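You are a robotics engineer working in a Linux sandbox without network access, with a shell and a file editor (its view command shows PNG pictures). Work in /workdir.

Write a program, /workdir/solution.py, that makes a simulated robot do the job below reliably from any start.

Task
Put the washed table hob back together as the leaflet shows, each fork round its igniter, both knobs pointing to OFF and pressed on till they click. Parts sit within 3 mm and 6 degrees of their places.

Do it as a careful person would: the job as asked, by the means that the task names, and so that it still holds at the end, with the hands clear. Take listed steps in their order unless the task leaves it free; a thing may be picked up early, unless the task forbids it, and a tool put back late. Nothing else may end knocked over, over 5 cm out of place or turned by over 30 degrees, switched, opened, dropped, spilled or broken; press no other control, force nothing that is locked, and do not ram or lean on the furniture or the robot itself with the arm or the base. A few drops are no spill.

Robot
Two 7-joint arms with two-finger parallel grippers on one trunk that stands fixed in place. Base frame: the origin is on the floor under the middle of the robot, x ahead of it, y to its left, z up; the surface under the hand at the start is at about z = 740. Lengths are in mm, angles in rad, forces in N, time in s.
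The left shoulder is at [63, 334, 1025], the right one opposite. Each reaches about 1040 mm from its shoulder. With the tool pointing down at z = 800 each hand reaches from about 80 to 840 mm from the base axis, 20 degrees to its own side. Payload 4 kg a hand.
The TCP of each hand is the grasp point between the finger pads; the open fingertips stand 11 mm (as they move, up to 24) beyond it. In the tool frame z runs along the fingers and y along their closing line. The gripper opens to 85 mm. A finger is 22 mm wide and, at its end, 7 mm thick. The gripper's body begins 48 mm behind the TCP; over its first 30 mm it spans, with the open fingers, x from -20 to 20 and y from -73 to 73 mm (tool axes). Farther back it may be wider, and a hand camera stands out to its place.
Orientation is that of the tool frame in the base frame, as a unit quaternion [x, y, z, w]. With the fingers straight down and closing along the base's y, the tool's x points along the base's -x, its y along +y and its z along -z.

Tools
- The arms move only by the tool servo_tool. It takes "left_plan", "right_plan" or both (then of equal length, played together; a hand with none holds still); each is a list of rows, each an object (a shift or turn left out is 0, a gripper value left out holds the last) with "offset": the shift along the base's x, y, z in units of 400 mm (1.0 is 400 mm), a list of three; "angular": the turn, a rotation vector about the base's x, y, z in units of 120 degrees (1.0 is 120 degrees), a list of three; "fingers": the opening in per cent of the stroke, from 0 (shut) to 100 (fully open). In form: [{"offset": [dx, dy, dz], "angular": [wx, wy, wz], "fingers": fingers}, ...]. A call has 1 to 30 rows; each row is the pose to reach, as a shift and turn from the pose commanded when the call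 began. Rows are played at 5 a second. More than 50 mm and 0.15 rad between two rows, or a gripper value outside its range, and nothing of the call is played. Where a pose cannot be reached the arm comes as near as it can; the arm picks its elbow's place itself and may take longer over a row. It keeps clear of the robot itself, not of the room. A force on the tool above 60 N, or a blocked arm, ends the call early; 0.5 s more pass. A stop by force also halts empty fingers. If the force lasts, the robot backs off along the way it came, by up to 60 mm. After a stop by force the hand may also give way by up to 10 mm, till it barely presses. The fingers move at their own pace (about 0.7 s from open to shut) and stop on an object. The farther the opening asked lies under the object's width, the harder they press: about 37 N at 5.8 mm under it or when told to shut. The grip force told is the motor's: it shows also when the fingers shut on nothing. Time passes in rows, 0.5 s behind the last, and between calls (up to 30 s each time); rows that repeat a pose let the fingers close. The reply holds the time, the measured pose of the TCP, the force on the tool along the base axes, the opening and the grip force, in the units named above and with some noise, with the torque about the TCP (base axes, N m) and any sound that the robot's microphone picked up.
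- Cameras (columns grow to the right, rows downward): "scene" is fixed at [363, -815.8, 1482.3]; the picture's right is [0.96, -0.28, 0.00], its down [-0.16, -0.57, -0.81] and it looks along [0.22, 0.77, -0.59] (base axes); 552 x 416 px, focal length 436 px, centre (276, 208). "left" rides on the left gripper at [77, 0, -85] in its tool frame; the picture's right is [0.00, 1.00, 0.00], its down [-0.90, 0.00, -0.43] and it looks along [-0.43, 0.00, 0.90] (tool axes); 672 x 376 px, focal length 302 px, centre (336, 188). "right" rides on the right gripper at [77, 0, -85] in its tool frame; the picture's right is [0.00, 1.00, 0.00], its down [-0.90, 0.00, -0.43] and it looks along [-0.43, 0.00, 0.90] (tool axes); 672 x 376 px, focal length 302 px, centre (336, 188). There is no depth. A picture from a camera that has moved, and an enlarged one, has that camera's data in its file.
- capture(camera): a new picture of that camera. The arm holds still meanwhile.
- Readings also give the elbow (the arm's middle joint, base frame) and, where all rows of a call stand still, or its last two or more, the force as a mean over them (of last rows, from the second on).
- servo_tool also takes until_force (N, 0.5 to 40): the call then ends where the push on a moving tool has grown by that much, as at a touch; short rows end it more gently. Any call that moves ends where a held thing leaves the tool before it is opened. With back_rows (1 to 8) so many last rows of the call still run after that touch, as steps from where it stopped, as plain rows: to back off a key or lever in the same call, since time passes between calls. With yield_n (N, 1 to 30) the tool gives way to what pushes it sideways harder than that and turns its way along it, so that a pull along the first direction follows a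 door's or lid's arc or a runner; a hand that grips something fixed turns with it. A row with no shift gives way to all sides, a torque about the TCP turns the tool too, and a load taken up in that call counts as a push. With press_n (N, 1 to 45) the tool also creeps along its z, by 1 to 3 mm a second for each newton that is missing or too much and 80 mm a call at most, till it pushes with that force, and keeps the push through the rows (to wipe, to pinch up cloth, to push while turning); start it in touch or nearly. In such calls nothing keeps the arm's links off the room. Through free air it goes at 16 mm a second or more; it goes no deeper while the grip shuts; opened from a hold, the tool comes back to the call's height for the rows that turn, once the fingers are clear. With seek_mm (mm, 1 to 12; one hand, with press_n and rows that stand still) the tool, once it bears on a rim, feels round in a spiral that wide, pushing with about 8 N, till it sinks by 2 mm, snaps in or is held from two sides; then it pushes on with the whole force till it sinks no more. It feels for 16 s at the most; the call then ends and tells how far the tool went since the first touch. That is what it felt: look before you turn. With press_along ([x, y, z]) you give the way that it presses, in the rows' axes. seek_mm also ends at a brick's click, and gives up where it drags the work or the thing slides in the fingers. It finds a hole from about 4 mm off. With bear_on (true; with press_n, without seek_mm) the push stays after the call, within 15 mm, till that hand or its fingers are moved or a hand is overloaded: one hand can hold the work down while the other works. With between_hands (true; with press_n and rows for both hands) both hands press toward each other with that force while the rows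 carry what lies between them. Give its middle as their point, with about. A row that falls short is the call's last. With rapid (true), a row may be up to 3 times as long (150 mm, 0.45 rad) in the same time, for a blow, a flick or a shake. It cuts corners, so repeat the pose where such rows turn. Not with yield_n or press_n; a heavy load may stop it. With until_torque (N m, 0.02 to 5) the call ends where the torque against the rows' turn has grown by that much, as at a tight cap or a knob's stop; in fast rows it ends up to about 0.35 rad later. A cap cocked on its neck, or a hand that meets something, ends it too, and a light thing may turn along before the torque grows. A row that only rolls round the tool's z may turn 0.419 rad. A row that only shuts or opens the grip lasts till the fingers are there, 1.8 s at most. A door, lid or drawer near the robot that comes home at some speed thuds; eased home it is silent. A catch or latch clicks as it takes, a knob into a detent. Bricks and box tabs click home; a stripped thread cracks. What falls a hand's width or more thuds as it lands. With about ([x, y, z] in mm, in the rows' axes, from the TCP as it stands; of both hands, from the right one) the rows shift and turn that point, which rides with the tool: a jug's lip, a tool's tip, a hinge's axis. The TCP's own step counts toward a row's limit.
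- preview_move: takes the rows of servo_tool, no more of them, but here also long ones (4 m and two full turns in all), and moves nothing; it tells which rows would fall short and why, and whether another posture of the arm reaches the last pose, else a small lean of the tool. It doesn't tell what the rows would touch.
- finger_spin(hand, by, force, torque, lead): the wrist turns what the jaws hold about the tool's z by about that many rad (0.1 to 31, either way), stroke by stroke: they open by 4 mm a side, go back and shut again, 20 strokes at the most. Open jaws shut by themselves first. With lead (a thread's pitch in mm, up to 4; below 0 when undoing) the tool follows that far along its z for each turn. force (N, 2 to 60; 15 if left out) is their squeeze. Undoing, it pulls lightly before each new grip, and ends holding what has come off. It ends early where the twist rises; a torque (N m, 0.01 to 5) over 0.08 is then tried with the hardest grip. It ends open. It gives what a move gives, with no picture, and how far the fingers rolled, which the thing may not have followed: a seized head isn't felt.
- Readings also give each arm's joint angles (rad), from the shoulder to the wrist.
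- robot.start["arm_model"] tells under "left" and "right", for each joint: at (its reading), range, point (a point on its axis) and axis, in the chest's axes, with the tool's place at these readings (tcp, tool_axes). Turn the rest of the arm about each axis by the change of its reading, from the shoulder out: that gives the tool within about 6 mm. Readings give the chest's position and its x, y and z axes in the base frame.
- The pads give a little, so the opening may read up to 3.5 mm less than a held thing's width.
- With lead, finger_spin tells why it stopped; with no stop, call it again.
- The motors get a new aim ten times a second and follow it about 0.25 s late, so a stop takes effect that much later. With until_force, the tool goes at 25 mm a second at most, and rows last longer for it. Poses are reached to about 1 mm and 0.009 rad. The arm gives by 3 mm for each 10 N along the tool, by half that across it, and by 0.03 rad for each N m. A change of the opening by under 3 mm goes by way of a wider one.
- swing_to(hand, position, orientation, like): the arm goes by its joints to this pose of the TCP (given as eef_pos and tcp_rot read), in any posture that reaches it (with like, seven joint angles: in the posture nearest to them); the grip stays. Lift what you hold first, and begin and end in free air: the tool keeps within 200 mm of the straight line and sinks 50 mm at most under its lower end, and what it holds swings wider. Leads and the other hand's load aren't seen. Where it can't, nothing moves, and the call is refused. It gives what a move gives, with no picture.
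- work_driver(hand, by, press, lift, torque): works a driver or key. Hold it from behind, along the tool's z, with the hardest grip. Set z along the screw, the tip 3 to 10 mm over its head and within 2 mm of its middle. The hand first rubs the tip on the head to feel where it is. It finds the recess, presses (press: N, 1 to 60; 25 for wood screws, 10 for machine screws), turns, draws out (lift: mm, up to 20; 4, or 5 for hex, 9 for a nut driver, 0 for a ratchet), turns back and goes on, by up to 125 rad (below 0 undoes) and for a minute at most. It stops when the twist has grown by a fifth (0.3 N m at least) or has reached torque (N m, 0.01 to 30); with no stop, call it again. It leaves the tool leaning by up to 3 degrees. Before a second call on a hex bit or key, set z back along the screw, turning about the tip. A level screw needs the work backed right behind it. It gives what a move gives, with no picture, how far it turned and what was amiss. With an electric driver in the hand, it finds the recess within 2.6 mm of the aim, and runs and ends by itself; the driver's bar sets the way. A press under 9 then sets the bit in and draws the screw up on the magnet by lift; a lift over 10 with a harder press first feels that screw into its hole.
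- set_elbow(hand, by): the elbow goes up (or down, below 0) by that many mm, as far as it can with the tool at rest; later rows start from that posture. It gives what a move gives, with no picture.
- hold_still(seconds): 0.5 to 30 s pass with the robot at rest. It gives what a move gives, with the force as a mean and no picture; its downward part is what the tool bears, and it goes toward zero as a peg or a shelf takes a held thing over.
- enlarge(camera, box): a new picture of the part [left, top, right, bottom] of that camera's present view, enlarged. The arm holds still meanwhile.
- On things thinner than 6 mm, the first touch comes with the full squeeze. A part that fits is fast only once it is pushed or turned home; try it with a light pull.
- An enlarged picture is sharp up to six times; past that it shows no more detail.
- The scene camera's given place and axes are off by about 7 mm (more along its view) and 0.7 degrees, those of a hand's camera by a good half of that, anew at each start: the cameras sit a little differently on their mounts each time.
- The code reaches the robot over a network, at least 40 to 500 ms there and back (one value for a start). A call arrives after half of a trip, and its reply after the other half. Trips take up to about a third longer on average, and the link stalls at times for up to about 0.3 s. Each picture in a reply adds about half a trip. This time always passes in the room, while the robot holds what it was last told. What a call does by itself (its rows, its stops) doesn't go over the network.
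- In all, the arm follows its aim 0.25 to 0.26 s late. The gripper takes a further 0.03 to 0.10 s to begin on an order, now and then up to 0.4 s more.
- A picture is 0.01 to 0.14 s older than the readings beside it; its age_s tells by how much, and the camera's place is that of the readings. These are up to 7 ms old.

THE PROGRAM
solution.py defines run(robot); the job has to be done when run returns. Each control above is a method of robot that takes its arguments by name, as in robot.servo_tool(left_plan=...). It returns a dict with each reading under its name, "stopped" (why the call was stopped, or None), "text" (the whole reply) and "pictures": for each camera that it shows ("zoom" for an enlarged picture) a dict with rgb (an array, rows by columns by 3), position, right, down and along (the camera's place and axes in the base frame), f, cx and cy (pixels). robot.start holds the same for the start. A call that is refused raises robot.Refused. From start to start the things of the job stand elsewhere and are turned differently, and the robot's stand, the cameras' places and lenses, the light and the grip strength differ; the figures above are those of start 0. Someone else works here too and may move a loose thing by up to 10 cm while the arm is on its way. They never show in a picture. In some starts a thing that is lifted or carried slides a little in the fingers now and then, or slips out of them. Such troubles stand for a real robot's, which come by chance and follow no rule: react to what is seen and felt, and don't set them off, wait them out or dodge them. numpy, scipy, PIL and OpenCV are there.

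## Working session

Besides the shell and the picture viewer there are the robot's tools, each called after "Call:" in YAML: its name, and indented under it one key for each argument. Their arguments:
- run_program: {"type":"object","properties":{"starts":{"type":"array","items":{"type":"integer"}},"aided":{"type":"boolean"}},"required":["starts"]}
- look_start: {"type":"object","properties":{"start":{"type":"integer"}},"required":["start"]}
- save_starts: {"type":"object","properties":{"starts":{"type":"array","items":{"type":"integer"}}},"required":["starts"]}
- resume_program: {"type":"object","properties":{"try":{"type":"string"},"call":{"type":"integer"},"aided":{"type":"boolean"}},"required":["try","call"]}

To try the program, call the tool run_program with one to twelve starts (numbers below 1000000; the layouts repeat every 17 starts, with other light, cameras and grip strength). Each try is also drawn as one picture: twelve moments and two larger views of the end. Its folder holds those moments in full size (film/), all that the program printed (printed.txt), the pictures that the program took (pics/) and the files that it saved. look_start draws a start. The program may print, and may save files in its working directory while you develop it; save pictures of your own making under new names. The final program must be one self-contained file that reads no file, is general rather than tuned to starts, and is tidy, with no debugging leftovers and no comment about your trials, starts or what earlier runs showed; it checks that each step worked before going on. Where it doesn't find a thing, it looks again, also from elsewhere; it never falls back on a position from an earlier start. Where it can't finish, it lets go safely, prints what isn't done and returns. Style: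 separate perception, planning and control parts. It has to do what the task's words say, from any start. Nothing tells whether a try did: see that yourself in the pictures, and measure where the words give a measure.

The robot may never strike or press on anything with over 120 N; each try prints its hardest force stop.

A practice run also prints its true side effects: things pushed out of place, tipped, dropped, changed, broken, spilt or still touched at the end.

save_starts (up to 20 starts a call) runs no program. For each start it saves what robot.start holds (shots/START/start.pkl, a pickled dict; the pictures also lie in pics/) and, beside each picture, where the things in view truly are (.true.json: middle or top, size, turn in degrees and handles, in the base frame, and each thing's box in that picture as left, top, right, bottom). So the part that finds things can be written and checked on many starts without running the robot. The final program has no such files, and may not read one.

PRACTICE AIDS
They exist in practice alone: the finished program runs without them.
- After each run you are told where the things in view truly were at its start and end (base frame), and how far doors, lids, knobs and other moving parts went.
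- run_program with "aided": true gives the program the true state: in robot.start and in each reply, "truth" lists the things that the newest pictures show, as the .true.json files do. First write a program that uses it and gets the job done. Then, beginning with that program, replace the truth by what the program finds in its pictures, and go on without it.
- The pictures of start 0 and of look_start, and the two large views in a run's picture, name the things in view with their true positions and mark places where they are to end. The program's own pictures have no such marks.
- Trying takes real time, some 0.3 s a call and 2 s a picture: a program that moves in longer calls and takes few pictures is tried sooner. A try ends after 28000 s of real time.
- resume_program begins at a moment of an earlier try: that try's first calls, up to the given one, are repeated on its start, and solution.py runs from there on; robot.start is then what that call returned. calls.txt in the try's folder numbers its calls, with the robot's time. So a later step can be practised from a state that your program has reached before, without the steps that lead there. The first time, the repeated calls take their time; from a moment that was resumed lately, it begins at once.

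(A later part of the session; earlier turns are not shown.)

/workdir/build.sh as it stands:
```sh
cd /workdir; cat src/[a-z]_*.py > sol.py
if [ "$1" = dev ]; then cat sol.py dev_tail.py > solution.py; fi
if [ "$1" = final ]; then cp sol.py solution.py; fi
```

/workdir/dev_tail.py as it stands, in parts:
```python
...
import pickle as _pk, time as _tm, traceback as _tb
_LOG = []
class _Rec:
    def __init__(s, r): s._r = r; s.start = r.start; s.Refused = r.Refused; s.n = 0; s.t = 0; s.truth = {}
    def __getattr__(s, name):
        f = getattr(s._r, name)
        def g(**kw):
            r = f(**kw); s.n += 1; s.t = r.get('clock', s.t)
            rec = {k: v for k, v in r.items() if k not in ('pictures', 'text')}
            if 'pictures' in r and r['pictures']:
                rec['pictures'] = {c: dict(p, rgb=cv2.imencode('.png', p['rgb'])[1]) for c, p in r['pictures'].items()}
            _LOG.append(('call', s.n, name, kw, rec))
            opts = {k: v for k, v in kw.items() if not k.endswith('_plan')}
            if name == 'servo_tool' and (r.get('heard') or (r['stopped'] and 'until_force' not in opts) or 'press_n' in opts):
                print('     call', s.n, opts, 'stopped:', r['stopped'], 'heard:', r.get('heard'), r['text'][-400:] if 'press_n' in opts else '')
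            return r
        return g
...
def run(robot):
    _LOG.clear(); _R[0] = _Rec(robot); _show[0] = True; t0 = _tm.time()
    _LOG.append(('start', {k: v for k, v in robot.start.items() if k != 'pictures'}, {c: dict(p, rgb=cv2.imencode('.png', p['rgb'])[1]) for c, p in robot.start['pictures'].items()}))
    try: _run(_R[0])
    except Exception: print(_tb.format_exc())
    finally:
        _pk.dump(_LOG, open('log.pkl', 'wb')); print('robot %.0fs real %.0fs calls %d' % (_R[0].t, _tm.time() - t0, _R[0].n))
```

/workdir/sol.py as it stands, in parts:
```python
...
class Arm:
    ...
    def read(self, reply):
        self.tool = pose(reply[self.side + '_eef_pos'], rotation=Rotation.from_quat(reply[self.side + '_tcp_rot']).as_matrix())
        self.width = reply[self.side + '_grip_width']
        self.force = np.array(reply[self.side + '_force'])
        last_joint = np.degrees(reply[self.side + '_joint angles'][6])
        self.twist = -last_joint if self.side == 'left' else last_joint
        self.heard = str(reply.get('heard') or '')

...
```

```bash
cd /workdir && python3 - <<'E'
s=open('dev_tail.py').read()
s=s.replace("_LOG = []\n","""_LOG = []
_TXT = []
_print = print
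def _dp(*a): _TXT.append(' '.join(str(x) for x in a))
def print(*a): _dp('!!', *a); _print(*a)
""",1)
head,tail=s.split("class _Rec:",1)
tail=tail.replace("print(_tb.format_exc())","PRINT(_tb.format_exc())").replace("print('robot %.0fs","PRINT('robot %.0fs").replace("print(","_dp(").replace("PRINT(","print(")
tail=tail.replace("_LOG.clear();","_LOG.clear(); _TXT.clear();")
tail=tail.rstrip()+"\n        open('dev.txt', 'w').write('\\n'.join(_TXT) + '\\n')\n"
open('dev_tail.py','w').write(head+"class _Rec:"+tail)
E
sh build.sh dev && python3 -c "import solution" && tail -12 dev_tail.py
```

```text
_after(Job, 'inspect', lambda r, job, arm, part, step, size: _dp('   => seated', r, 'off', (part.place - job.seat_pose(step, size))[:2, 3].round(1)))
_after(Job, 'search', lambda r, job, part, *a: _dp('   #%d search' % _R[0].n, part.shape.name, _pp(part.place)))
_after(Job, 'calibrate', lambda r, job, arm: _dp('%.0fs calib' % _R[0].t, arm.side, arm.correction[:3, 3].round(1), Rotation.from_matrix(arm.correction[:3, :3]).as_rotvec(degrees=True).round(2), _pp(job.hob[0].place)))
_run = run
def run(robot):
    _LOG.clear(); _TXT.clear(); _R[0] = _Rec(robot); _show[0] = True; t0 = _tm.time()
    _LOG.append(('start', {k: v for k, v in robot.start.items() if k != 'pictures'}, {c: dict(p, rgb=cv2.imencode('.png', p['rgb'])[1]) for c, p in robot.start['pictures'].items()}))
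    try: _run(_R[0])
    except Exception: print(_tb.format_exc())
    finally:
        _pk.dump(_LOG, open('log.pkl', 'wb')); print('robot %.0fs real %.0fs calls %d' % (_R[0].t, _tm.time() - t0, _R[0].n))
        open('dev.txt', 'w').write('\n'.join(_TXT) + '\n')
```

Call:
run_program:
  starts: [1,3,0,12]
  aided: true

```text
start 1: the program ran to its end; ended at 246 s after 110 calls; force stops 0; side effects: none; picture: runs/018_start1/film.png
truly, at the start (base frame, mm): table hob middle [718.0, 31.0, 780.0], turned 82.0 degrees; drip pan middle [520.0, 468.0, 745.0], turned -14.0 degrees; large burner head middle [392.0, 264.0, 751.0], turned 153.0 degrees; large flame ring middle [571.0, 320.0, 745.0], turned -117.0 degrees; large flame cover middle [397.0, 166.0, 747.0], turned -98.0 degrees; pan support middle [755.0, 436.0, 770.0], turned -48.0 degrees; drip pan middle [473.0, -303.0, 745.0], turned -109.0 degrees; small burner head middle [479.0, -145.0, 751.0], turned 25.0 degrees; small flame ring middle [373.0, -6.0, 745.0], turned -74.0 degrees; small flame cover middle [434.0, 80.0, 747.0], turned 42.0 degrees; pan support middle [805.0, -372.0, 770.0], turned 116.0 degrees; hob knob middle [513.0, 171.0, 754.0], turned 106.0 degrees; hob knob middle [462.0, -2.0, 754.0], turned 172.0 degrees
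truly, at the end (base frame, mm): table hob middle [718.0, 31.0, 780.0], turned 82.0 degrees; drip pan middle [713.0, 134.0, 798.0], turned -51.0 degrees; large burner head middle [688.0, -68.0, 815.0], turned 89.0 degrees; large flame ring middle [571.0, 320.0, 745.0], turned -117.0 degrees; large flame cover middle [397.0, 166.0, 747.0], turned -98.0 degrees; pan support middle [755.0, 436.0, 770.0], turned -48.0 degrees; drip pan middle [686.0, -65.0, 795.0], turned -88.0 degrees; small burner head middle [479.0, -145.0, 751.0], turned 25.0 degrees; small flame ring middle [373.0, -6.0, 745.0], turned -74.0 degrees; small flame cover middle [434.0, 80.0, 747.0], turned 42.0 degrees; pan support middle [805.0, -372.0, 770.0], turned 116.0 degrees; hob knob middle [513.0, 171.0, 754.0], turned 106.0 degrees; hob knob middle [462.0, -2.0, 754.0], turned 172.0 degrees
Stopped: the large burner head was not found.
Not done: large burner head, small burner head, large flame ring, small flame ring, large flame cover, small flame cover, pan support, pan support, hob knob, hob knob
robot 246s real 315s calls 110

start 3: the program ran to its end; ended at 541 s after 288 calls; force stops 0; side effects: none; picture: runs/018_start3/film.png
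truly, at the start (base frame, mm): table hob middle [702.0, 163.0, 780.0], turned -88.0 degrees; drip pan middle [497.0, 605.0, 745.0], turned 104.0 degrees; large burner head middle [420.0, 450.0, 751.0], turned 118.0 degrees; large flame ring middle [347.0, 246.0, 745.0], turned 158.0 degrees; large flame cover middle [443.0, 103.0, 747.0], turned 110.0 degrees; pan support middle [776.0, 566.0, 770.0], turned -22.0 degrees; drip pan middle [496.0, -313.0, 745.0], turned 102.0 degrees; small burner head middle [391.0, -44.0, 751.0], turned 62.0 degrees; small flame ring middle [513.0, 9.0, 745.0], turned 62.0 degrees; small flame cover middle [489.0, 303.0, 747.0], turned 101.0 degrees; pan support middle [858.0, -200.0, 770.0], turned -172.0 degrees; hob knob middle [605.0, 408.0, 754.0], turned 85.0 degrees; hob knob middle [484.0, -96.0, 754.0], turned -135.0 degrees
truly, at the end (base frame, mm): table hob middle [702.0, 163.0, 780.0], turned -88.0 degrees; drip pan middle [714.0, 272.0, 799.0], turned 79.0 degrees; large burner head middle [711.0, 266.0, 808.0], turned -89.0 degrees; large flame ring middle [717.0, 267.0, 821.0], turned 168.0 degrees; large flame cover middle [718.0, 267.0, 828.0], turned 142.0 degrees; pan support middle [716.0, 271.0, 820.0], turned -88.0 degrees; drip pan middle [723.0, 63.0, 795.0], turned -136.0 degrees; small burner head middle [715.0, 63.0, 808.0], turned -89.0 degrees; small flame cover middle [724.0, 65.0, 828.0], turned 119.0 degrees; pan support middle [724.0, 62.0, 820.0], turned -178.0 degrees; hob knob middle [601.0, 120.0, 806.0], turned -88.0 degrees; hob knob middle [598.0, 200.0, 806.0], turned -88.0 degrees
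drip pan: the fingers are 32.3 mm apart instead of 35.9; looking again
The hob is put together.
robot 541s real 684s calls 288

start 0: the program ran to its end; ended at 501 s after 270 calls; force stops 0; side effects: none; picture: runs/018_start0/film.png
truly, at the start (base frame, mm): table hob middle [728.0, 141.0, 780.0], turned -94.0 degrees; drip pan middle [565.0, 579.0, 745.0], turned -157.0 degrees; large burner head middle [494.0, 402.0, 751.0], turned -83.0 degrees; large flame ring middle [355.0, 361.0, 745.0], turned -172.0 degrees; large flame cover middle [431.0, 128.0, 747.0], turned -37.0 degrees; pan support middle [826.0, 529.0, 770.0], turned 48.0 degrees; drip pan middle [432.0, -181.0, 745.0], turned -132.0 degrees; small burner head middle [499.0, 280.0, 751.0], turned -137.0 degrees; small flame ring middle [503.0, 28.0, 745.0], turned -157.0 degrees; small flame cover middle [363.0, 233.0, 747.0], turned -115.0 degrees; pan support middle [846.0, -251.0, 770.0], turned 23.0 degrees; hob knob middle [348.0, 496.0, 754.0], turned 102.0 degrees; hob knob middle [693.0, -148.0, 754.0], turned -65.0 degrees
truly, at the end (base frame, mm): table hob middle [728.0, 141.0, 780.0], turned -94.0 degrees; drip pan middle [752.0, 242.0, 795.0], turned -160.0 degrees; large burner head middle [747.0, 242.0, 808.0], turned -95.0 degrees; large flame ring middle [751.0, 241.0, 821.0], turned 85.0 degrees; large flame cover middle [750.0, 241.0, 828.0], turned -12.0 degrees; pan support middle [752.0, 241.0, 820.0], turned -4.0 degrees; drip pan middle [738.0, 38.0, 795.0], turned -46.0 degrees; small burner head middle [729.0, 39.0, 808.0], turned -95.0 degrees; small flame ring middle [737.0, 39.0, 821.0], turned -144.0 degrees; small flame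 cover middle [736.0, 40.0, 828.0], turned -29.0 degrees; pan support middle [739.0, 37.0, 820.0], turned 86.0 degrees; hob knob middle [629.0, 188.0, 806.0], turned -94.0 degrees; hob knob middle [623.0, 109.0, 806.0], turned -94.0 degrees
drip pan: the fingers are 5.9 mm apart instead of 36.5; looking again
The hob is put together.
robot 501s real 619s calls 270

start 12: the program ran to its end; ended at 197 s after 104 calls; force stops 0; side effects: none; picture: runs/018_start12/film.png
truly, at the start (base frame, mm): table hob middle [713.0, 65.0, 780.0], turned -84.0 degrees; drip pan middle [448.0, 525.0, 745.0], turned 17.0 degrees; large burner head middle [393.0, 295.0, 751.0], turned -120.0 degrees; large flame ring middle [374.0, 179.0, 745.0], turned 171.0 degrees; large flame cover middle [403.0, 50.0, 747.0], turned 121.0 degrees; pan support middle [756.0, 420.0, 770.0], turned 10.0 degrees; drip pan middle [467.0, -318.0, 745.0], turned -150.0 degrees; small burner head middle [488.0, -66.0, 751.0], turned 76.0 degrees; small flame ring middle [332.0, -66.0, 745.0], turned -101.0 degrees; small flame cover middle [481.0, 230.0, 747.0], turned 83.0 degrees; pan support middle [723.0, -308.0, 770.0], turned 111.0 degrees; hob knob middle [501.0, 327.0, 754.0], turned -81.0 degrees; hob knob middle [406.0, -148.0, 754.0], turned -52.0 degrees
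truly, at the end (base frame, mm): table hob middle [713.0, 65.0, 780.0], turned -84.0 degrees; drip pan middle [719.0, 169.0, 795.0], turned -17.0 degrees; large burner head middle [393.0, 295.0, 751.0], turned -120.0 degrees; large flame ring middle [374.0, 179.0, 745.0], turned 171.0 degrees; large flame cover middle [403.0, 50.0, 747.0], turned 121.0 degrees; pan support middle [756.0, 420.0, 770.0], turned 10.0 degrees; drip pan middle [467.0, -318.0, 745.0], turned -150.0 degrees; small burner head middle [488.0, -66.0, 751.0], turned 76.0 degrees; small flame ring middle [332.0, -66.0, 745.0], turned -101.0 degrees; small flame cover middle [481.0, 230.0, 747.0], turned 83.0 degrees; pan support middle [723.0, -308.0, 770.0], turned 111.0 degrees; hob knob middle [501.0, 327.0, 754.0], turned -81.0 degrees; hob knob middle [406.0, -148.0, 754.0], turned -52.0 degrees
drip pan: stopped in row 19 (left hand): the held thing left the tool; the commanded pose is now the measured one; looking again
drip pan: the fingers met something on the way down; looking again
drip pan: the fingers met something on the way down; looking again
drip pan: the fingers met something on the way down; looking again
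drip pan: the fingers met something on the way down; looking again
drip pan: the fingers met something on the way down; looking again
drip pan: the fingers met something on the way down; looking again
drip pan: the fingers met something on the way down; looking again
Stopped: the drip pan could not be seated.
Not done: drip pan, drip pan, large burner head, small burner head, large flame ring, small flame ring, large flame cover, small flame cover, pan support, pan support, hob knob, hob knob
robot 197s real 253s calls 104
```

```bash
cd /workdir; for s in 1 12; do echo == $s; cut -c1-200 runs/018_start$s/dev.txt; done; echo == 3; head -42 runs/018_start3/dev.txt | cut -c1-200
```

```text
== 1
48s calib right [-1.3  2.8  5.3] [-0.38  0.2  -0.11] (700.8 34.6 740.0 h171.5 t0.0)
71s calib left [ 0.2  2.4 -2.1] [-0.01 -0.32 -0.18] (698.8 33.7 740.0 h171.6 t0.0)
   #34 fit_lying drip pan          q1.09 c0.84 d[0.2 -0.2 0.0] r[0.0 0.0 0.0] (473.5 -303.1 740.0 h0.0 t0.0)
78s drip pan right last=True cost 2.1 lean -0 from az-4 d415 tw4 to az18 d678 tw4
   #38 took w36.7 F[ 0.1  1.1 -0.7] held-nominal [-0.4  0.   1.9]
   #40 fit_held  drip pan          q1.05 c0.59 d[-0.1 0.2 -0.3] r[0.1 -0.4 -0.0] (685.2 -68.5 830.5 h-68.6 t0.5)
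   #40 fit_lying large burner      q0.85 c0.58 d[1.1 0.7 0.0] r[0.0 0.0 0.0] (685.0 -66.5 790.0 h171.6 t0.0)
   #42 set_down short 6.0 off [0.3 0.2] F[-0.2  0.2  0.9]
   #45 fit_lying large burner      q0.97 c0.87 d[0.3 -0.4 0.0] r[0.0 0.0 0.0] (685.3 -66.9 790.0 h171.6 t0.0)
   #45 fit_lying drip pan          q1.20 c0.84 d[1.1 1.1 0.0] r[0.0 0.0 0.0] (686.1 -65.4 790.0 h-68.4 t0.0)
   #45 refine    drip pan          q1.27 c0.84 d[-0.0 -0.1 0.2] r[0.3 0.4 -0.0] (686.1 -65.5 790.2 h-68.4 t0.5)
   => seated True off [0.7 1.5]
   #48 fit_lying drip pan          q1.11 c0.84 d[-0.3 -0.2 0.0] r[0.0 0.0 0.0] (519.0 468.2 740.0 h0.0 t0.0)
101s drip pan left last=True cost 0.7 lean -0 from az10 d481 tw5 to az-22 d678 tw-2
   #53 took w36.2 F[ 0.1  0.1 -0.9] held-nominal [-1.   0.   1.9]
   #55 fit_held  drip pan          q0.93 c0.63 d[1.1 -0.7 0.5] r[-0.1 -0.5 -0.0] (713.5 135.2 831.5 h-113.5 t0.5)
   #55 fit_lying small burner      q1.06 c0.54 d[0.7 -0.1 0.0] r[0.0 0.0 -0.0] (714.5 134.5 790.0 h171.6 t0.0)
   #59 set_down short 5.0 off [-0.4 -0.1] F[-0.6 -0.4 -0.3]
   #62 fit_lying small burner      q0.89 c0.93 d[-0.3 0.1 0.0] r[0.0 0.0 0.0] (714.2 134.6 790.0 h171.6 t0.0)
   #62 fit_lying drip pan          q0.78 c0.82 d[-1.7 1.9 0.0] r[0.0 0.0 -0.0] (712.8 136.4 790.0 h-113.4 t0.0)
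   #62 refine    drip pan          q1.17 c0.84 d[-0.4 -1.9 2.2] r[0.5 -1.8 0.0] (712.4 134.5 792.2 h-113.4 t1.9)
   => seated True off [-1.4  1.8]
   #65 fit_lying large burner head q1.12 c1.00 d[1.1 -0.1 0.0] r[0.0 0.0 -0.6] (390.0 259.1 740.0 h62.5 t0.0)
128s large burner head right last=True cost 0.6 lean -0 from az61 d675 tw2 to az23 d678 tw-31
   #69 took w57.8 F[-0.9 -0.3 -0.5] held-nominal [-1.1  0.   0.8]
   #71 fit_held  large burner head q0.77 c0.90 d[-0.6 0.1 -0.1] r[0.5 -0.1 0.3] (658.7 -62.2 832.2 h-9.0 t0.6)
   #71 fit_lying large burner      q1.02 c0.81 d[-0.1 0.1 0.0] r[0.0 0.0 0.0] (685.2 -66.7 790.0 h171.6 t0.0)
   #75 set_down short 5.5 off [-0.4  0.2] F[-0.5  0.   0.7]
     call 76 {'press_n': 7, 'seek_mm': 4, 'press_along': [0, 0, -1]} stopped: stopped in row 3 (right hand): it sank and bears again, or is held from two sides; the commanded pose is now the measured 
right_elbow: [429.4, -237.1, 1208.0]
right joints allow a turn about the tool's z of: [2.618, -4.014]
the right tool went since the first touch: [-2.5, -1.6, -0.8]
chest position: [0.1, -0.0, 1024.7]
chest axes: [[1.0, 0.0, 0.0], [0.0, 1.0, 0.0], [0.0, 0.0, 1.0]]
stopped in row 3 (right hand): it sank and bears again, or is held from two sides; the commanded pose is now the measured one
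   #79 fit_lying large burner      q0.92 c0.48 d[0.6 -0.2 0.0] r[0.0 0.0 0.0] (685.9 -67.0 790.0 h171.6 t0.0)
   #79 fit_lying large burner head q0.42 c1.00 d[-2.1 -0.4 0.0] r[0.0 0.0 2.0] (683.1 -67.2 797.0 h-6.4 t0.0)
   #79 refine    large burner head q0.45 c1.00 d[0.2 -0.4 0.5] r[0.2 1.4 0.9] (683.3 -67.5 797.5 h-5.5 t1.4)
   => seated False off [-2.8 -0.2]
   #81 fit_lying large burner head q0.52 c1.00 d[-6.6 -1.0 0.0] r[0.0 0.0 6.2] (676.5 -68.1 797.0 h-0.2 t0.0)
!! Stopped: the large burner head was not found.
!! Not done: large burner head, small burner head, large flame ring, small flame ring, large flame cover, small flame cover, pan support, pan support, hob knob, hob knob
!! robot 246s real 315s calls 110
== 12
49s calib right [-0.8 -1.6  0.8] [-0.11  0.38 -0.12] (730.5 66.7 740.0 h6.3 t0.0)
72s calib left [ 2.5  2.2 -3.1] [0.25 0.23 0.24] (731.7 66.9 740.0 h6.4 t0.0)
   #33 fit_lying drip pan          q1.20 c0.84 d[0.1 1.1 0.0] r[0.0 0.0 -0.0] (449.0 524.6 740.0 h-0.0 t0.0)
78s drip pan left last=True cost 2.1 lean -0 from az34 d435 tw-4 to az-9 d677 tw0
   #38 took w35.1 F[ 0.5 -0.2 -0.9] held-nominal [0.1 0.  1.8]
     call 39 {} stopped: stopped in row 19 (left hand): the held thing left the tool; the commanded pose is now the measured one heard: None 
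!! drip pan: stopped in row 19 (left hand): the held thing left the tool; the commanded pose is now the measured one; looking again
   #43 search drip pan (720.2 168.9 790.0 h-0.0 t0.0)
   #45 fit_lying drip pan          q1.21 c0.83 d[-0.2 -0.1 0.0] r[0.0 0.0 0.0] (720.0 168.9 790.0 h0.0 t0.0)
98s drip pan left last=True cost 4.3 lean -0 from az-9 d668 tw9 to az-9 d677 tw0
!! drip pan: the fingers met something on the way down; looking again
   #53 search drip pan (720.2 169.2 790.0 h-0.0 t0.0)
   #55 fit_lying drip pan          q1.19 c0.83 d[-0.2 -0.2 0.0] r[0.0 0.0 0.0] (720.0 169.0 790.0 h0.0 t0.0)
111s drip pan left last=True cost 4.3 lean -0 from az-9 d653 tw24 to az-10 d648 tw31
!! drip pan: the fingers met something on the way down; looking again
   #62 search drip pan (720.1 169.1 790.0 h-0.0 t0.0)
   #64 fit_lying drip pan          q1.28 c0.82 d[-0.1 -0.1 0.0] r[0.0 0.0 0.0] (720.0 169.0 790.0 h-0.0 t0.0)
125s drip pan left last=True cost 4.3 lean -0 from az-9 d683 tw-6 to az-10 d636 tw47
!! drip pan: the fingers met something on the way down; looking again
   #70 search drip pan (720.3 169.1 790.0 h0.0 t0.0)
   #72 fit_lying drip pan          q1.22 c0.83 d[-0.1 -0.3 0.0] r[0.0 0.0 -0.0] (720.2 168.8 790.0 h0.0 t0.0)
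137s drip pan left last=True cost 4.4 lean -0 from az-10 d641 tw40 to az-10 d636 tw47
!! drip pan: the fingers met something on the way down; looking again
   #78 search drip pan (720.4 169.0 790.0 h0.0 t0.0)
   #80 fit_lying drip pan          q1.14 c0.83 d[-0.1 -0.1 0.0] r[0.0 0.0 0.0] (720.3 168.9 790.0 h0.0 t0.0)
149s drip pan left last=True cost 4.6 lean -0 from az-11 d631 tw56 to az-12 d628 tw63
!! drip pan: the fingers met something on the way down; looking again
   #86 search drip pan (720.0 169.1 790.0 h-0.0 t0.0)
   #88 fit_lying drip pan          q1.02 c0.83 d[0.3 0.1 0.0] r[0.0 0.0 0.0] (720.3 169.2 790.0 h-0.0 t0.0)
164s drip pan left last=True cost 4.6 lean -0 from az-12 d624 tw-108 to az-19 d672 tw-5
!! drip pan: the fingers met something on the way down; looking again
   #95 search drip pan (720.3 169.0 790.0 h-0.0 t0.0)
   #97 fit_lying drip pan          q1.01 c0.83 d[0.3 0.3 0.0] r[0.0 0.0 0.0] (720.5 169.3 790.0 h-0.0 t0.0)
181s drip pan left last=True cost 4.7 lean -0 from az-11 d631 tw-124 to az-19 d672 tw-5
!! drip pan: the fingers met something on the way down; looking again
   #103 search drip pan (720.1 169.0 790.0 h0.0 t0.0)
!! Stopped: the drip pan could not be seated.
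!! Not done: drip pan, drip pan, large burner head, small burner head, large flame ring, small flame ring, large flame cover, small flame cover, pan support, pan support, hob knob, hob knob
!! robot 197s real 253s calls 104
== 3
52s calib right [-0.1 -1.9  3.5] [0.1  0.09 0.25] (717.2 164.1 740.0 h3.3 t0.0)
79s calib left [-3.5 -0.3 -9.1] [ 0.19  0.28 -0.69] (719.4 165.0 740.0 h2.0 t0.0)
   #35 search pan support (775.4 566.6 740.0 h23.3 t0.0)
   #37 fit_lying drip pan          q1.03 c0.85 d[0.4 0.3 0.0] r[0.0 0.0 0.0] (497.4 606.5 740.0 h0.0 t0.0)
95s drip pan left last=True cost 2.1 lean -0 from az26 d518 tw4 to az-11 d654 tw-2
!! drip pan: the fingers are 32.3 mm apart instead of 35.9; looking again
   #45 search drip pan (492.3 602.6 740.0 h-0.0 t0.0)
   #47 fit_lying drip pan          q1.18 c0.84 d[0.2 0.6 0.0] r[0.0 0.0 0.0] (492.5 603.2 740.0 h0.0 t0.0)
112s drip pan left last=True cost 2.1 lean -0 from az39 d517 tw-9 to az-0 d654 tw2
   #51 took w35.2 F[ 0.4  0.9 -0.9] held-nominal [-0.1  0.   1.8]
   #53 fit_held  drip pan          q1.13 c0.64 d[-0.6 0.8 0.7] r[-0.0 -0.5 0.0] (715.8 268.6 830.6 h92.3 t0.5)
   #53 fit_lying large burner      q0.84 c0.59 d[0.3 0.5 0.0] r[0.0 0.0 0.0] (716.2 267.4 790.0 h2.0 t0.0)
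   #56 set_down short 5.0 off [ 0.7 -0.1] F[-0.6 -0.1  1.2]
   #59 fit_lying large burner      q0.89 c0.91 d[-0.2 -0.4 0.0] r[0.0 0.0 -0.0] (716.0 267.0 790.0 h2.0 t0.0)
   #59 fit_lying drip pan          q1.27 c0.80 d[0.0 1.1 0.0] r[0.0 0.0 -0.0] (716.2 268.6 790.0 h92.0 t0.0)
   #59 refine    drip pan          q1.29 c0.79 d[-0.1 -0.1 -0.5] r[-0.2 0.3 0.0] (716.1 268.4 789.5 h92.0 t0.3)
   => seated True off [0.2 1.5]
   #62 fit_lying drip pan          q1.20 c0.85 d[0.5 0.3 0.0] r[0.0 0.0 -0.0] (496.5 -313.2 740.0 h-0.0 t0.0)
138s drip pan right last=False cost 0.0 lean -0 from az-5 d438 tw5 to az9 d359 tw6
   #66 took w34.7 F[ 1.   0.4 -1.7] held-nominal [-0.6  0.   2.1]
   #68 fit_held  drip pan          q1.12 c0.59 d[0.7 -0.4 -0.1] r[0.0 -0.2 -0.0] (400.5 -221.7 765.9 h-75.3 t0.7)
   #73 set_down short -0.1 off [-1.  0.] F[-0.6 -0.1  2.8]
   #78 fit_lying drip pan          q1.18 c0.84 d[-0.7 0.2 0.0] r[0.0 0.0 0.0] (399.3 -219.8 740.0 h-75.0 t0.0)
168s drip pan left last=True cost 0.8 lean 0 from az-53 d650 tw-7 to az-20 d661 tw67
   #82 took w36.2 F[ 0.7 -0.3 -2.2] held-nominal [-1.1  0.   1.8]
   #84 fit_held  drip pan          q0.90 c0.64 d[1.0 1.3 0.3] r[-0.2 0.1 -0.0] (723.6 64.2 831.5 h137.1 t0.3)
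   #84 fit_lying small burner      q1.03 c0.54 d[-0.0 0.3 0.0] r[0.0 0.0 0.0] (722.9 63.4 790.0 h2.0 t0.0)
   #87 set_down short 4.7 off [-0.4  0.2] F[-0.4 -0.3  1.1]
   #90 fit_lying small burner      q0.81 c0.94 d[-0.0 0.1 0.0] r[0.0 0.0 0.0] (722.8 63.5 790.0 h2.0 t0.0)
   #90 fit_lying drip pan          q1.05 c0.85 d[-0.2 0.6 0.0] r[0.0 0.0 -0.0] (722.7 64.0 790.0 h137.0 t0.0)
   #90 refine    drip pan          q1.11 c0.85 d[0.0 -0.2 -0.6] r[-0.3 0.0 0.0] (722.7 63.8 789.4 h137.0 t0.3)
   => seated True off [-0.2  0.5]
   #92 fit_lying large burner head q1.16 c1.00 d[0.1 0.2 0.0] r[0.0 0.0 5.3] (415.1 448.5 740.0 h28.1 t0.0)
192s large burner head left last=True cost 2.7 lean -0 from az18 d374 tw40 to az-5 d659 tw-143
   #96 took w57.1 F[-0.4  0.  -0.7] held-nominal [ 0.8  0.  -0. ]
   #99 fit_held  large burner head q0.77 c0.90 d[-1.5 1.0 0.7] r[0.3 0.2 -0.3] (740.6 283.5 832.1 h-177.5 t0.8)
   #99 fit_lying large burner      q0.96 c0.80 d[0.4 -0.2 0.0] r[0.0 0.0 -0.0] (716.4 266.8 790.0 h2.0 t0.0)
   #104 set_down short -0.8 off [ 0.3 -0.1] F[-0.9  0.2  1.2]
   #107 fit_lying large burner      q0.84 c0.47 d[-0.4 0.4 0.0] r[0.0 0.0 -0.0] (716.0 267.2 790.0 h2.0 t0.0)
   #107 fit_lying large burner head q0.80 c0.98 d[-0.1 -0.6 0.0] r[0.0 0.0 -0.9] (716.2 266.2 797.0 h-178.9 t0.0)
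   #107 refine    large burner head q0.82 c0.98 d[-0.6 -0.5 1.2] r[-0.0 0.3 -0.1] (715.6 265.7 798.2 h-179.0 t0.3)
   => seated True off [ 0.2 -1.1]
```

View /workdir/runs/018_start1/film.png

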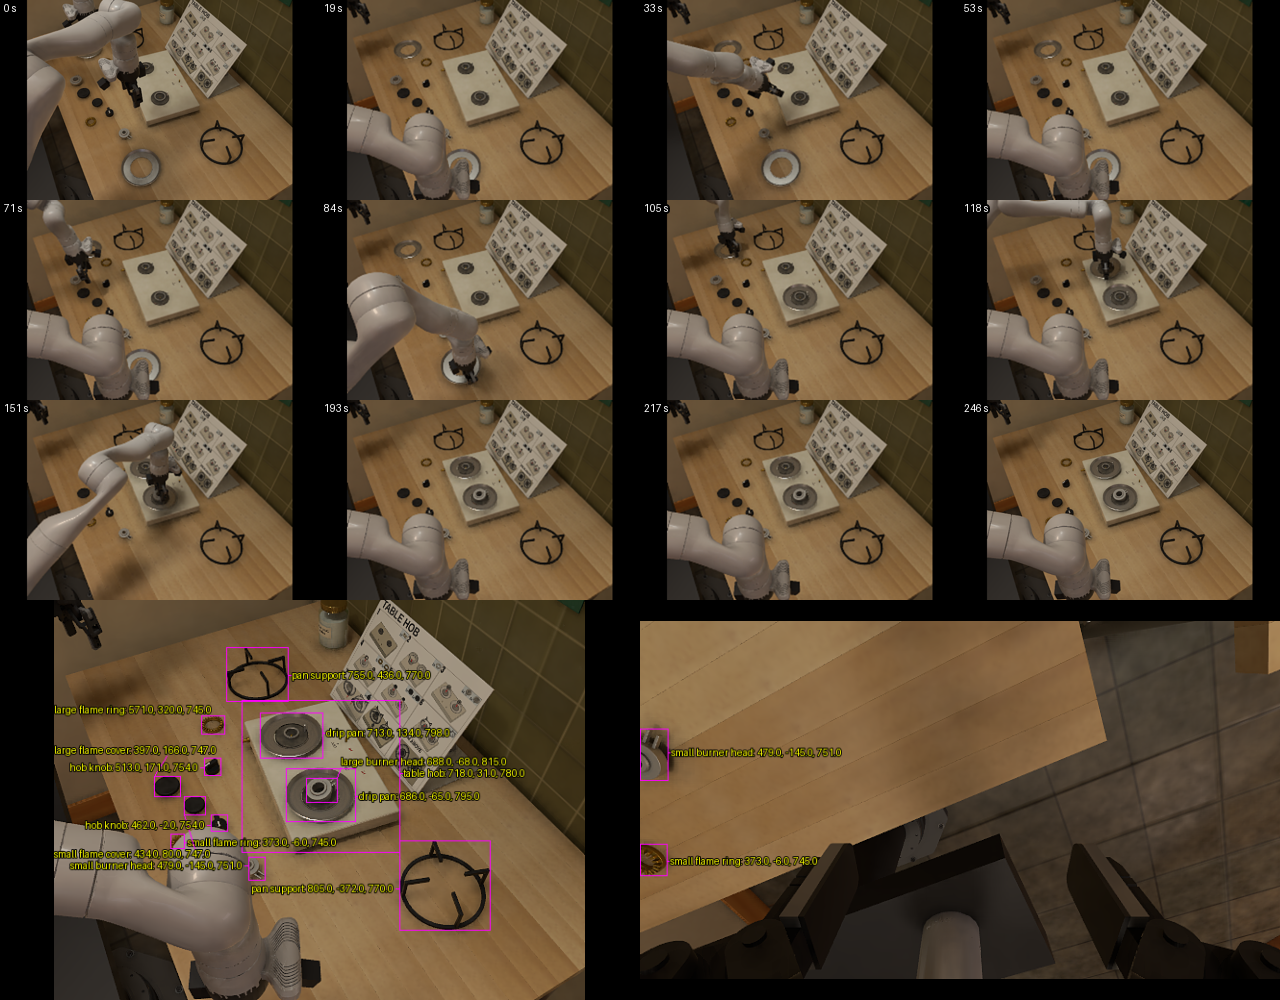

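```bash
cd /workdir && tail -n +43 runs/018_start3/dev.txt | grep -v '^right\|^left\|^chest\|^stopped' | cut -c1-150; ls runs/018_start1/pics | tr '\n' ' '; cat tv.py mont.py
```

```text
   #109 fit_lying small burner head q1.22 c1.00 d[-0.3 0.1 0.0] r[0.0 0.0 4.1] (383.5 -38.2 740.0 h-27.5 t0.0)
224s small burner head left last=True cost 2.9 lean -10 from az-48 d492 tw51 to az-22 d713 tw-126
   #113 took w45.2 F[ 0.6 -0.6 -1.3] held-nominal [-0.3  0.  -1. ]
   #115 fit_held  small burner head q0.78 c0.89 d[-0.4 0.9 0.7] r[0.1 0.4 0.3] (746.8 79.0 831.3 h-178.1 t0.7)
   #115 fit_lying small burner      q0.83 c0.97 d[-0.0 -0.8 0.0] r[0.0 0.0 -0.0] (722.8 62.7 790.0 h2.0 t0.0)
   #120 set_down short -0.4 off [1.  0.2] F[-0.2 -0.2  1. ]
   #123 fit_lying small burner      q0.80 c0.61 d[-0.5 0.1 0.0] r[0.0 0.0 0.0] (722.3 62.7 790.0 h2.0 t0.0)
   #123 fit_lying small burner head q0.81 c0.98 d[0.7 -0.1 0.0] r[0.0 0.0 -1.2] (723.6 62.5 797.0 h-179.2 t0.0)
   #123 refine    small burner head q0.84 c0.98 d[-1.5 -0.8 2.0] r[0.2 0.6 0.3] (722.1 61.7 799.0 h-178.9 t0.7)
   => seated True off [ 1.3 -0.2]
   #125 fit_lying large flame ring  q1.04 c1.00 d[-0.0 0.1 0.0] r[0.0 0.0 0.5] (346.9 246.6 740.0 h8.4 t0.0)
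254s large flame ring left last=True cost 1.2 lean -0 from az-16 d299 tw-5 to az-6 d659 tw-7
   #129 took w57.9 F[ 0.6  0.8 -0.5] held-nominal [-0.6  0.  -0.5]
   #131 fit_held  large flame ring  q1.01 c0.91 d[0.0 1.0 -0.1] r[0.3 -0.7 0.2] (689.4 273.8 842.6 h-13.4 t1.0)
   #131 fit_lying large burner head q0.86 c0.78 d[0.1 0.0 0.0] r[0.0 0.0 -0.7] (716.3 266.2 797.0 h-179.6 t0.0)
   #133 set_down short -0.3 off [ 0.6 -0.8] F[-0.2 -0.2 -0.4]
   #136 fit_lying large burner head q1.08 c0.52 d[0.1 0.7 0.0] r[0.0 0.0 0.5] (716.5 266.9 797.0 h-179.1 t0.0)
   #136 fit_lying large flame ring  q1.08 c0.94 d[1.1 1.3 0.0] r[0.0 0.0 0.5] (717.4 267.5 816.0 h-12.5 t0.0)
   #136 refine    large flame ring  q1.06 c0.88 d[-0.3 0.0 -0.5] r[0.2 0.2 -0.1] (717.1 267.6 815.5 h-12.6 t0.3)
   => seated True off [0.9 0.7]
   #138 fit_lying small flame ring  q0.97 c1.00 d[-0.2 -0.8 0.0] r[0.0 0.0 14.5] (512.5 10.0 740.0 h22.3 t0.0)
276s small flame ring left last=True cost 1.7 lean 10 from az-35 d551 tw-2 to az-22 d712 tw4
   #142 took w45.1 F[ 0.6 -0.2 -0.2] held-nominal [0.2 0.  0.2]
   #144 fit_held  small flame ring  q0.96 c0.91 d[0.4 1.0 -0.3] r[0.0 -1.2 -0.4] (697.3 72.6 842.3 h-18.0 t1.3)
   #144 fit_lying small burner head q0.84 c0.77 d[-0.3 0.2 0.0] r[0.0 0.0 -0.2] (723.3 62.8 797.0 h-179.4 t0.0)
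   #146 set_down short 0.5 off [ 0.4 -0.8] F[-0.8 -0.5  3.5]
   #149 fit_lying small burner head q0.97 c0.61 d[0.1 0.7 0.0] r[0.0 0.0 0.2] (723.4 63.4 797.0 h-179.2 t0.0)
   #149 fit_lying small flame ring  q1.01 c0.96 d[0.4 1.5 0.0] r[0.0 0.0 -0.4] (723.7 64.2 816.0 h-18.4 t0.0)
   #149 refine    small flame ring  q1.05 c0.85 d[-0.5 -0.0 -1.3] r[-0.5 0.3 0.1] (723.2 64.2 814.7 h-18.3 t0.5)
   => seated True off [0.4 0.8]
   #151 fit_lying large flame cover q0.75 c1.00 d[0.3 -0.3 0.0] r[0.0 0.0 0.0] (443.3 104.0 740.0 h0.0 t0.0)
297s large flame cover left last=True cost 1.2 lean -0 from az-31 d445 tw1 to az-5 d660 tw7
   #156 took w60.0 F[-0.3 -0.1 -1.8] held-nominal [0.9 0.  0.1]
   #158 fit_held  large flame cover q0.85 c0.75 d[-0.5 1.1 0.4] r[-0.4 -0.4 -0.0] (689.4 268.2 847.2 h2.2 t0.5)
   #158 fit_lying large flame ring  q0.91 c0.71 d[-0.4 0.3 0.0] r[0.0 0.0 -0.3] (717.0 267.8 816.0 h-12.9 t0.0)
   #162 set_down short -0.1 off [ 0.8 -1. ] F[ 0.5 -0.1  1.1]
   #165 fit_lying large flame ring  q1.55 c0.06 d[-1.4 0.6 0.0] r[0.0 0.0 -0.0] (715.6 268.4 816.0 h-12.9 t0.0)
   #165 fit_lying large flame cover q0.76 c1.00 d[1.5 0.7 0.0] r[0.0 0.0 0.0] (718.5 268.5 821.0 h2.0 t0.0)
   #165 refine    large flame cover q1.01 c1.00 d[-1.3 -0.1 -1.6] r[0.1 -0.8 0.0] (717.2 268.4 819.4 h2.0 t0.8)
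   => seated True off [1.5 0.7]
   #167 fit_lying small flame cover q0.81 c1.00 d[0.2 0.2 0.0] r[0.0 0.0 0.0] (489.3 304.1 740.0 h-0.0 t0.0)
322s small flame cover left last=True cost 1.7 lean 10 from az-3 d428 tw-42 to az-22 d712 tw-6
   #171 took w48.2 F[ 1.  -0.2 -2.2] held-nominal [-0.2  0.   0.3]
   #173 fit_held  small flame cover q0.90 c0.77 d[0.0 0.8 0.9] r[0.5 -0.3 0.2] (699.5 79.8 845.8 h-28.0 t0.6)
   #173 fit_lying small flame ring  q0.98 c0.81 d[-0.3 0.1 0.0] r[0.0 0.0 -0.4] (723.4 64.3 816.0 h-18.8 t0.0)
   #178 set_down short -1.0 off [ 0.1 -0.4] F[-0.1 -0.5  3.8]
   #181 fit_lying small flame ring  q0.00 c0.04 d[-0.6 1.7 0.0] r[0.0 0.0 0.0] (722.8 66.0 816.0 h-18.8 t0.0)
   #181 fit_lying small flame cover q0.75 c1.00 d[0.9 1.3 0.0] r[0.0 0.0 0.0] (724.3 65.6 821.0 h-28.0 t0.0)
   #181 refine    small flame cover q0.81 c1.00 d[-1.0 0.2 -1.9] r[0.3 1.2 -0.0] (723.4 65.8 819.1 h-28.0 t1.2)
   => seated True off [0.9 1.3]
   #183 fit_lying pan support       q0.97 c0.68 d[-0.2 0.6 0.0] r[0.0 0.0 89.9] (775.2 567.2 740.0 h113.2 t0.0)
348s pan support left last=True cost 0.2 lean -0 from az18 d686 tw5 to az-1 d607 tw-42
   #188 took w6.7 F[ 0.5  0.4 -2.9] held-nominal [-0.1  0.  -0.1]
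   #190 fit_held  pan support       q0.94 c0.55 d[-0.3 1.0 -0.4] r[-0.2 -0.1 -0.3] (716.0 269.2 848.7 h137.3 t0.4)
   #190 fit_lying large burner      q0.81 c0.40 d[-0.6 2.0 0.0] r[0.0 0.0 -0.0] (715.4 269.2 790.0 h2.0 t0.0)
   #190 fit_lying drip pan          q0.97 c0.68 d[0.6 -0.1 0.0] r[0.0 0.0 0.0] (716.8 268.5 790.0 h92.0 t0.0)
   #194 set_down short 0.5 off [0.2 0.2] F[-2.5  0.4  5.5]
   #197 fit_lying large burner      q0.90 c0.41 d[0.6 -1.8 0.0] r[0.0 0.0 -0.0] (716.0 267.5 790.0 h2.0 t0.0)
   #197 fit_lying drip pan          q1.02 c0.69 d[-0.3 0.6 0.0] r[0.0 0.0 -0.0] (716.5 269.1 790.0 h92.0 t0.0)
   #197 fit_lying pan support       q1.01 c0.57 d[0.5 1.7 0.0] r[0.0 0.0 0.2] (716.7 270.6 790.0 h137.1 t0.0)
   #197 refine    pan support       q1.01 c0.57 d[-0.0 0.0 -0.2] r[-0.1 0.1 0.1] (716.7 270.6 789.8 h137.2 t0.2)
   => seated False off [0.4 2.3]
   #199 fit_lying pan support       q1.02 c0.56 d[0.2 -0.1 0.0] r[0.0 0.0 -0.0] (716.9 270.5 790.0 h137.1 t0.0)
374s pan support left last=True cost 0.1 lean -0 from az-1 d607 tw-42 to az-1 d607 tw-42
   #203 took w6.8 F[-0.1  0.4 -4.2] held-nominal [-0.6  0.   1.2]
   #205 fit_held  pan support       q0.93 c0.57 d[0.6 0.4 -0.3] r[-1.2 -0.1 0.0] (718.0 269.8 847.1 h137.3 t1.4)
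   #205 fit_lying large burner      q0.70 c0.39 d[-0.7 1.0 0.0] r[0.0 0.0 -0.0] (715.3 268.5 790.0 h2.0 t0.0)
   #205 fit_lying drip pan          q0.96 c0.67 d[0.3 -0.8 0.0] r[0.0 0.0 -0.0] (716.8 268.3 790.0 h92.0 t0.0)
   #209 set_down short 0.4 off [1.1 1.7] F[0.  0.8 6.2]
   #212 fit_lying large burner      q0.77 c0.40 d[2.5 -0.7 0.0] r[0.0 0.0 -0.0] (717.8 267.8 790.0 h2.0 t0.0)
   #212 fit_lying drip pan          q1.01 c0.69 d[-0.4 0.7 0.0] r[0.0 0.0 -0.0] (716.4 269.0 790.0 h92.0 t0.0)
   #212 fit_lying pan support       q1.02 c0.59 d[-0.1 2.3 0.0] r[0.0 0.0 -0.1] (716.0 270.8 790.0 h136.9 t0.0)
   #212 refine    pan support       q1.02 c0.59 d[0.0 -0.0 0.1] r[-0.1 0.1 0.0] (716.0 270.7 790.1 h137.0 t0.1)
   => seated False off [-1.1  2.4]
   #214 fit_lying pan support       q1.03 c0.59 d[-0.2 0.0 0.0] r[0.0 0.0 90.1] (715.8 270.8 790.0 h-133.0 t0.0)
397s pan support left last=True cost 0.1 lean -0 from az-1 d606 tw-42 to az-1 d608 tw-42
   #218 took w6.9 F[ 0.8 -0.9 -4.4] held-nominal [ 0.4  0.  -0.3]
   #220 fit_held  pan support       q0.88 c0.61 d[-10.2 1.1 16.9] r[-0.5 -13.8 -0.1] (710.2 277.2 830.6 h137.1 t13.8)
   #220 fit_lying large burner      q0.37 c0.28 d[3.4 3.1 0.0] r[0.0 0.0 0.0] (721.2 270.8 790.0 h2.0 t0.0)
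   #220 fit_lying drip pan          q0.46 c0.62 d[-1.8 2.5 0.0] r[0.0 0.0 -0.0] (714.6 271.5 790.0 h92.0 t0.0)
   #222 set_down short 14.1 off [ 0.2 -0.5] F[-1.1 -0.3 -2.1]
     call 223 {'press_n': 10, 'seek_mm': 4, 'press_along': [0, 0, -1]} stopped: stopped in row 3 (left hand): it sank and bears again, or is held from
the left tool went since the first touch: [-1.0, -0.5, -10.3]
   #226 fit_lying large burner      q0.84 c0.46 d[-2.0 -1.0 0.0] r[0.0 0.0 -0.0] (715.7 266.7 790.0 h2.0 t0.0)
   #226 fit_lying drip pan          q0.86 c0.83 d[-1.2 1.9 0.0] r[0.0 0.0 0.0] (715.2 270.9 790.0 h92.0 t0.0)
   #226 fit_lying pan support       q0.99 c0.74 d[0.8 1.4 0.0] r[0.0 0.0 -0.1] (717.9 269.8 790.0 h136.9 t0.0)
   #226 refine    pan support       q0.99 c0.73 d[0.0 -0.1 -0.2] r[-0.2 0.0 -0.0] (717.9 269.7 789.8 h136.9 t0.2)
   => seated False off [2.4 0.9]
   #228 fit_lying pan support       q1.11 c0.46 d[0.1 0.1 0.0] r[0.0 0.0 90.0] (718.0 269.9 790.0 h-133.1 t0.0)
421s pan support left last=True cost 0.1 lean -0 from az-1 d609 tw-42 to az-1 d606 tw-42
   #232 took w6.7 F[ 0.4 -0.4 -4.2] held-nominal [0.3 0.  0.3]
   #234 fit_held  pan support       q0.86 c0.60 d[-10.6 1.1 17.2] r[-0.4 -13.9 0.2] (708.3 277.2 830.6 h137.0 t13.8)
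   #234 fit_lying large burner      q0.47 c0.28 d[3.5 -1.2 0.0] r[0.0 0.0 0.0] (719.3 265.5 790.0 h2.0 t0.0)
   #234 fit_lying drip pan          q0.80 c0.61 d[-1.5 1.9 0.0] r[0.0 0.0 0.0] (713.7 272.8 790.0 h92.0 t0.0)
   #236 set_down short 1.1 off [ 1.5 -0.3] F[-0.1  0.7 -1.7]
   #239 fit_lying large burner      q0.71 c0.47 d[0.3 -0.0 0.0] r[0.0 0.0 0.0] (716.0 266.7 790.0 h2.0 t0.0)
   #239 fit_lying drip pan          q0.79 c0.81 d[0.4 0.4 0.0] r[0.0 0.0 -0.0] (714.1 273.2 790.0 h92.0 t0.0)
   #239 fit_lying pan support       q1.01 c0.74 d[0.9 1.8 0.0] r[0.0 0.0 -0.2] (715.6 271.6 790.0 h136.8 t0.0)
   #239 refine    pan support       q1.04 c0.72 d[0.0 -0.1 -0.5] r[-0.2 0.1 0.0] (715.6 271.5 789.5 h136.8 t0.2)
   => seated True off [0.5 1.7]
   #242 fit_lying pan support       q0.95 c0.98 d[0.2 1.1 0.0] r[0.0 0.0 89.4] (858.0 -200.0 740.0 h142.9 t0.0)
447s pan support right last=True cost 2.4 lean 20 from az5 d756 tw48 to az29 d699 tw18
   #246 took w6.8 F[-0.5 -0.2 -3.5] held-nominal [-1.  0.  1.]
   #248 fit_held  pan support       q0.87 c0.63 d[0.1 -0.7 -1.1] r[0.2 0.1 0.1] (723.3 62.9 850.0 h-132.9 t0.2)
   #248 fit_lying small burner      q1.04 c0.52 d[0.8 -1.0 0.0] r[0.0 0.0 0.0] (723.1 61.8 790.0 h2.0 t0.0)
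   #248 fit_lying drip pan          q1.20 c0.93 d[0.3 -1.3 0.0] r[0.0 0.0 -0.0] (723.0 62.7 790.0 h137.0 t0.0)
   #250 set_down short 1.3 off [0.6 0.6] F[-1.2  0.5 -1.9]
   #253 fit_lying small burner      q0.92 c0.53 d[0.2 -0.1 0.0] r[0.0 0.0 0.0] (723.3 61.7 790.0 h2.0 t0.0)
   #253 fit_lying drip pan          q1.21 c0.93 d[-0.0 0.0 0.0] r[0.0 0.0 -0.0] (723.0 62.7 790.0 h137.0 t0.0)
   #253 fit_lying pan support       q1.00 c0.83 d[1.0 -0.0 0.0] r[0.0 0.0 0.2] (724.0 62.2 790.0 h-132.9 t0.0)
   #253 refine    pan support       q1.00 c0.84 d[-0.0 -0.1 0.5] r[0.1 -0.1 -0.0] (724.0 62.1 790.5 h-132.9 t0.1)
   => seated True off [ 0.9 -0. ]
   #256 fit_lying hob knob          q1.00 c1.00 d[-0.4 0.4 0.0] r[0.0 0.0 1.6] (483.9 -95.0 740.0 h-44.4 t0.0)
476s hob knob left last=True cost 0.7 lean -0 from az-45 d600 tw1 to az-13 d553 tw15
   #260 took w11.9 F[-0.7  0.5  0.6] held-nominal [-0.3  0.  -0. ]
   #262 fit_held  hob knob          q1.18 c0.67 d[-0.5 0.9 1.6] r[0.6 0.2 -0.3] (569.3 201.4 816.5 h2.4 t0.9)
   #262 fit_lying spindle           q0.92 c1.00 d[0.2 0.4 0.0] r[0.0 0.0 -0.0] (598.2 201.2 790.0 h1.9 t0.0)
   #264 set_down short 10.8 off [ 0.6 -0.9] F[-0.6 -0.2 -0.1]
     call 265 {'press_n': 16, 'seek_mm': 4, 'press_along': [0, 0, -1]} stopped: stopped in row 3 (left hand): it sank and bears again, or is held from
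the left tool went since the first touch: [-1.9, -1.7, -12.1]
heard: snap
   #268 fit_lying spindle           q0.00 c0.29 d[0.0 0.0 0.0] r[0.0 0.0 0.0] (598.2 201.2 790.0 h1.9 t0.0)
   #268 fit_lying hob knob          q1.06 c1.00 d[-0.4 -0.2 0.0] r[0.0 0.0 0.1] (597.8 201.0 792.0 h2.1 t0.0)
   #268 refine    hob knob          q1.07 c1.00 d[-0.0 0.0 0.1] r[0.1 0.4 0.1] (597.8 201.0 792.1 h2.2 t0.4)
   => seated True off [-0.4 -0.2]
   #270 fit_lying hob knob          q0.99 c1.00 d[0.1 0.6 0.0] r[0.0 0.0 1.9] (604.5 409.1 740.0 h175.1 t0.0)
505s hob knob left last=True cost 3.7 lean -0 from az8 d550 tw-13 to az-21 d580 tw-157
   #275 took w12.1 F[-0.4  0.  -0.4] held-nominal [0.2 0.  0.6]
   #278 fit_held  hob knob          q1.04 c0.67 d[-0.9 0.7 1.7] r[1.1 0.3 -0.0] (628.7 122.9 817.4 h1.9 t0.9)
   #278 fit_lying spindle           q0.95 c0.94 d[0.0 -0.2 0.0] r[0.0 0.0 0.0] (600.8 120.7 790.0 h2.0 t0.0)
     call 283 {'until_force': 16} stopped: None heard: snap 
   #283 set_down short -1.1 off [1.7 0.2] F[2.4 1.3 9.3]
   #286 fit_lying spindle           q0.00 c0.00 d[0.0 0.0 0.0] r[0.0 0.0 0.0] (600.8 120.7 790.0 h2.0 t0.0)
   #286 fit_lying hob knob          q1.11 c1.00 d[0.6 0.4 0.0] r[0.0 0.0 0.5] (601.4 121.1 792.0 h2.5 t0.0)
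   #286 refine    hob knob          q1.16 c1.00 d[0.8 0.1 -1.9] r[0.2 -0.9 0.1] (602.3 121.2 790.1 h2.5 t0.9)
   => seated True off [0.6 0.4]
!! The hob is put together.
!! robot 541s real 684s calls 288
000_left.json 000_left.png 000_right.json 000_right.png 000_scene.json 000_scene.png 007_left.json 007_left.png 009_left.json 009_left.png 013_right.json 013_right.png 016_right.json 016_right.png 019_right.json 019_right.png 021_right.json 021_right.png 025_right.json 025_right.png 028_right.json 028_right.png 032_left.json 032_left.png 035_left.json 035_left.png 039_left.json 039_left.png 042_left.json 042_left.png 046_right.json 046_right.png 053_right.json 053_right.png 059_right.json 059_right.png 063_left.json 063_left.png 072_left.json 072_left.png 080_left.json 080_left.png 084_right.json 084_right.png 091_right.json 091_right.png 100_right.json 100_right.png 102_right.json 102_right.png 104_right.json 104_right.png 108_left.json 108_left.png 112_right.json 112_right.png 116_left.json 116_left.png 118_left.json 118_left.png 122_right.json 122_right.png 124_right.json 124_right.png 128_left.json 128_left.png 130_left.json 130_left.png 133_left.json 133_left.png 136_right.json 136_right.png from sol import *
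import pickle,mont
MOUNT=pose((76.83,0,-85.10),rotation=np.array([[0,1,0],[-0.9027,0,-0.4303],[-0.4303,0,0.9027]]).T)
SH={s.name:s for s in PART_SHAPES+[HOB]}
def mk(pic,w=85,corr=np.eye(4)): return View(pic,camera_pose(pic)@inverse(MOUNT),w,corr)
def tplace(t):
    s=SH[t['name']]; c=np.array(t['centre'],float); c[2]=t['foot_top_z'][0]; y=t['yaw']
    if s.kind=='head': c+=direction(y+90)*(40-s.radius)/2; y-=90
    if s.kind=='knob': y+=90
    if s.kind=='support': y+=45
    if s is HOB: y+=90; c+=17.7*direction(y)
    return s,pose(c,y)
def draw(view,fits,k=2,crop=None,mask=True,others=()):
    im=cv2.resize(np.uint8(view.rgb[...,::-1]),None,fx=k,fy=k,interpolation=cv2.INTER_CUBIC)
    if mask:
        cs,_=cv2.findContours(view.open,cv2.RETR_LIST,cv2.CHAIN_APPROX_SIMPLE)
        cv2.polylines(im,[c*k for c in cs],True,(255,0,255),1)
    allp=[]
    for s,p in fits:
        px=view.outline(s,p,others).pixels; allp+=list(px)
        for q in px: cv2.circle(im,(int((q[0]*k-.5)*16),int((q[1]*k-.5)*16)),12,(0,255,0),-1,cv2.LINE_AA,4)
    if crop and allp:
        a=np.array(allp); lo=np.maximum(a.min(0)-crop,0)*k; hi=(a.max(0)+crop)*k
        im=im[int(lo[1]):int(hi[1]),int(lo[0]):int(hi[0])]
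    return im
import cv2,glob,numpy as np,sys
def mont(files,out,cols=2,rot=True,size=(672,376)):
    im=[]
    for x in files:
        i=cv2.imread(x) if isinstance(x,str) else x
        if rot: i=cv2.rotate(i,cv2.ROTATE_180)
        s=min(size[0]/i.shape[1],size[1]/i.shape[0])
        i=cv2.resize(i,None,fx=s,fy=s,interpolation=cv2.INTER_CUBIC if s>1 else cv2.INTER_AREA)
        c=np.zeros((size[1],size[0],3),np.uint8); c[:i.shape[0],:i.shape[1]]=i[:size[1],:size[0]]
        if isinstance(x,str): cv2.putText(c,x.split('/')[-1][:-4],(3,12),0,0.45,(0,255,255),1)
        im.append(c)
    while len(im)%cols: im.append(np.zeros_like(im[0]))
    cv2.imwrite(out,np.vstack([np.hstack(im[i:i+cols]) for i in range(0,len(im),cols)]))
if __name__=='__main__':
    f=sorted(glob.glob(sys.argv[1]))[int(sys.argv[2]):int(sys.argv[3])]
    mont(f,sys.argv[4],int(sys.argv[5]) if len(sys.argv)>5 else 2)
```

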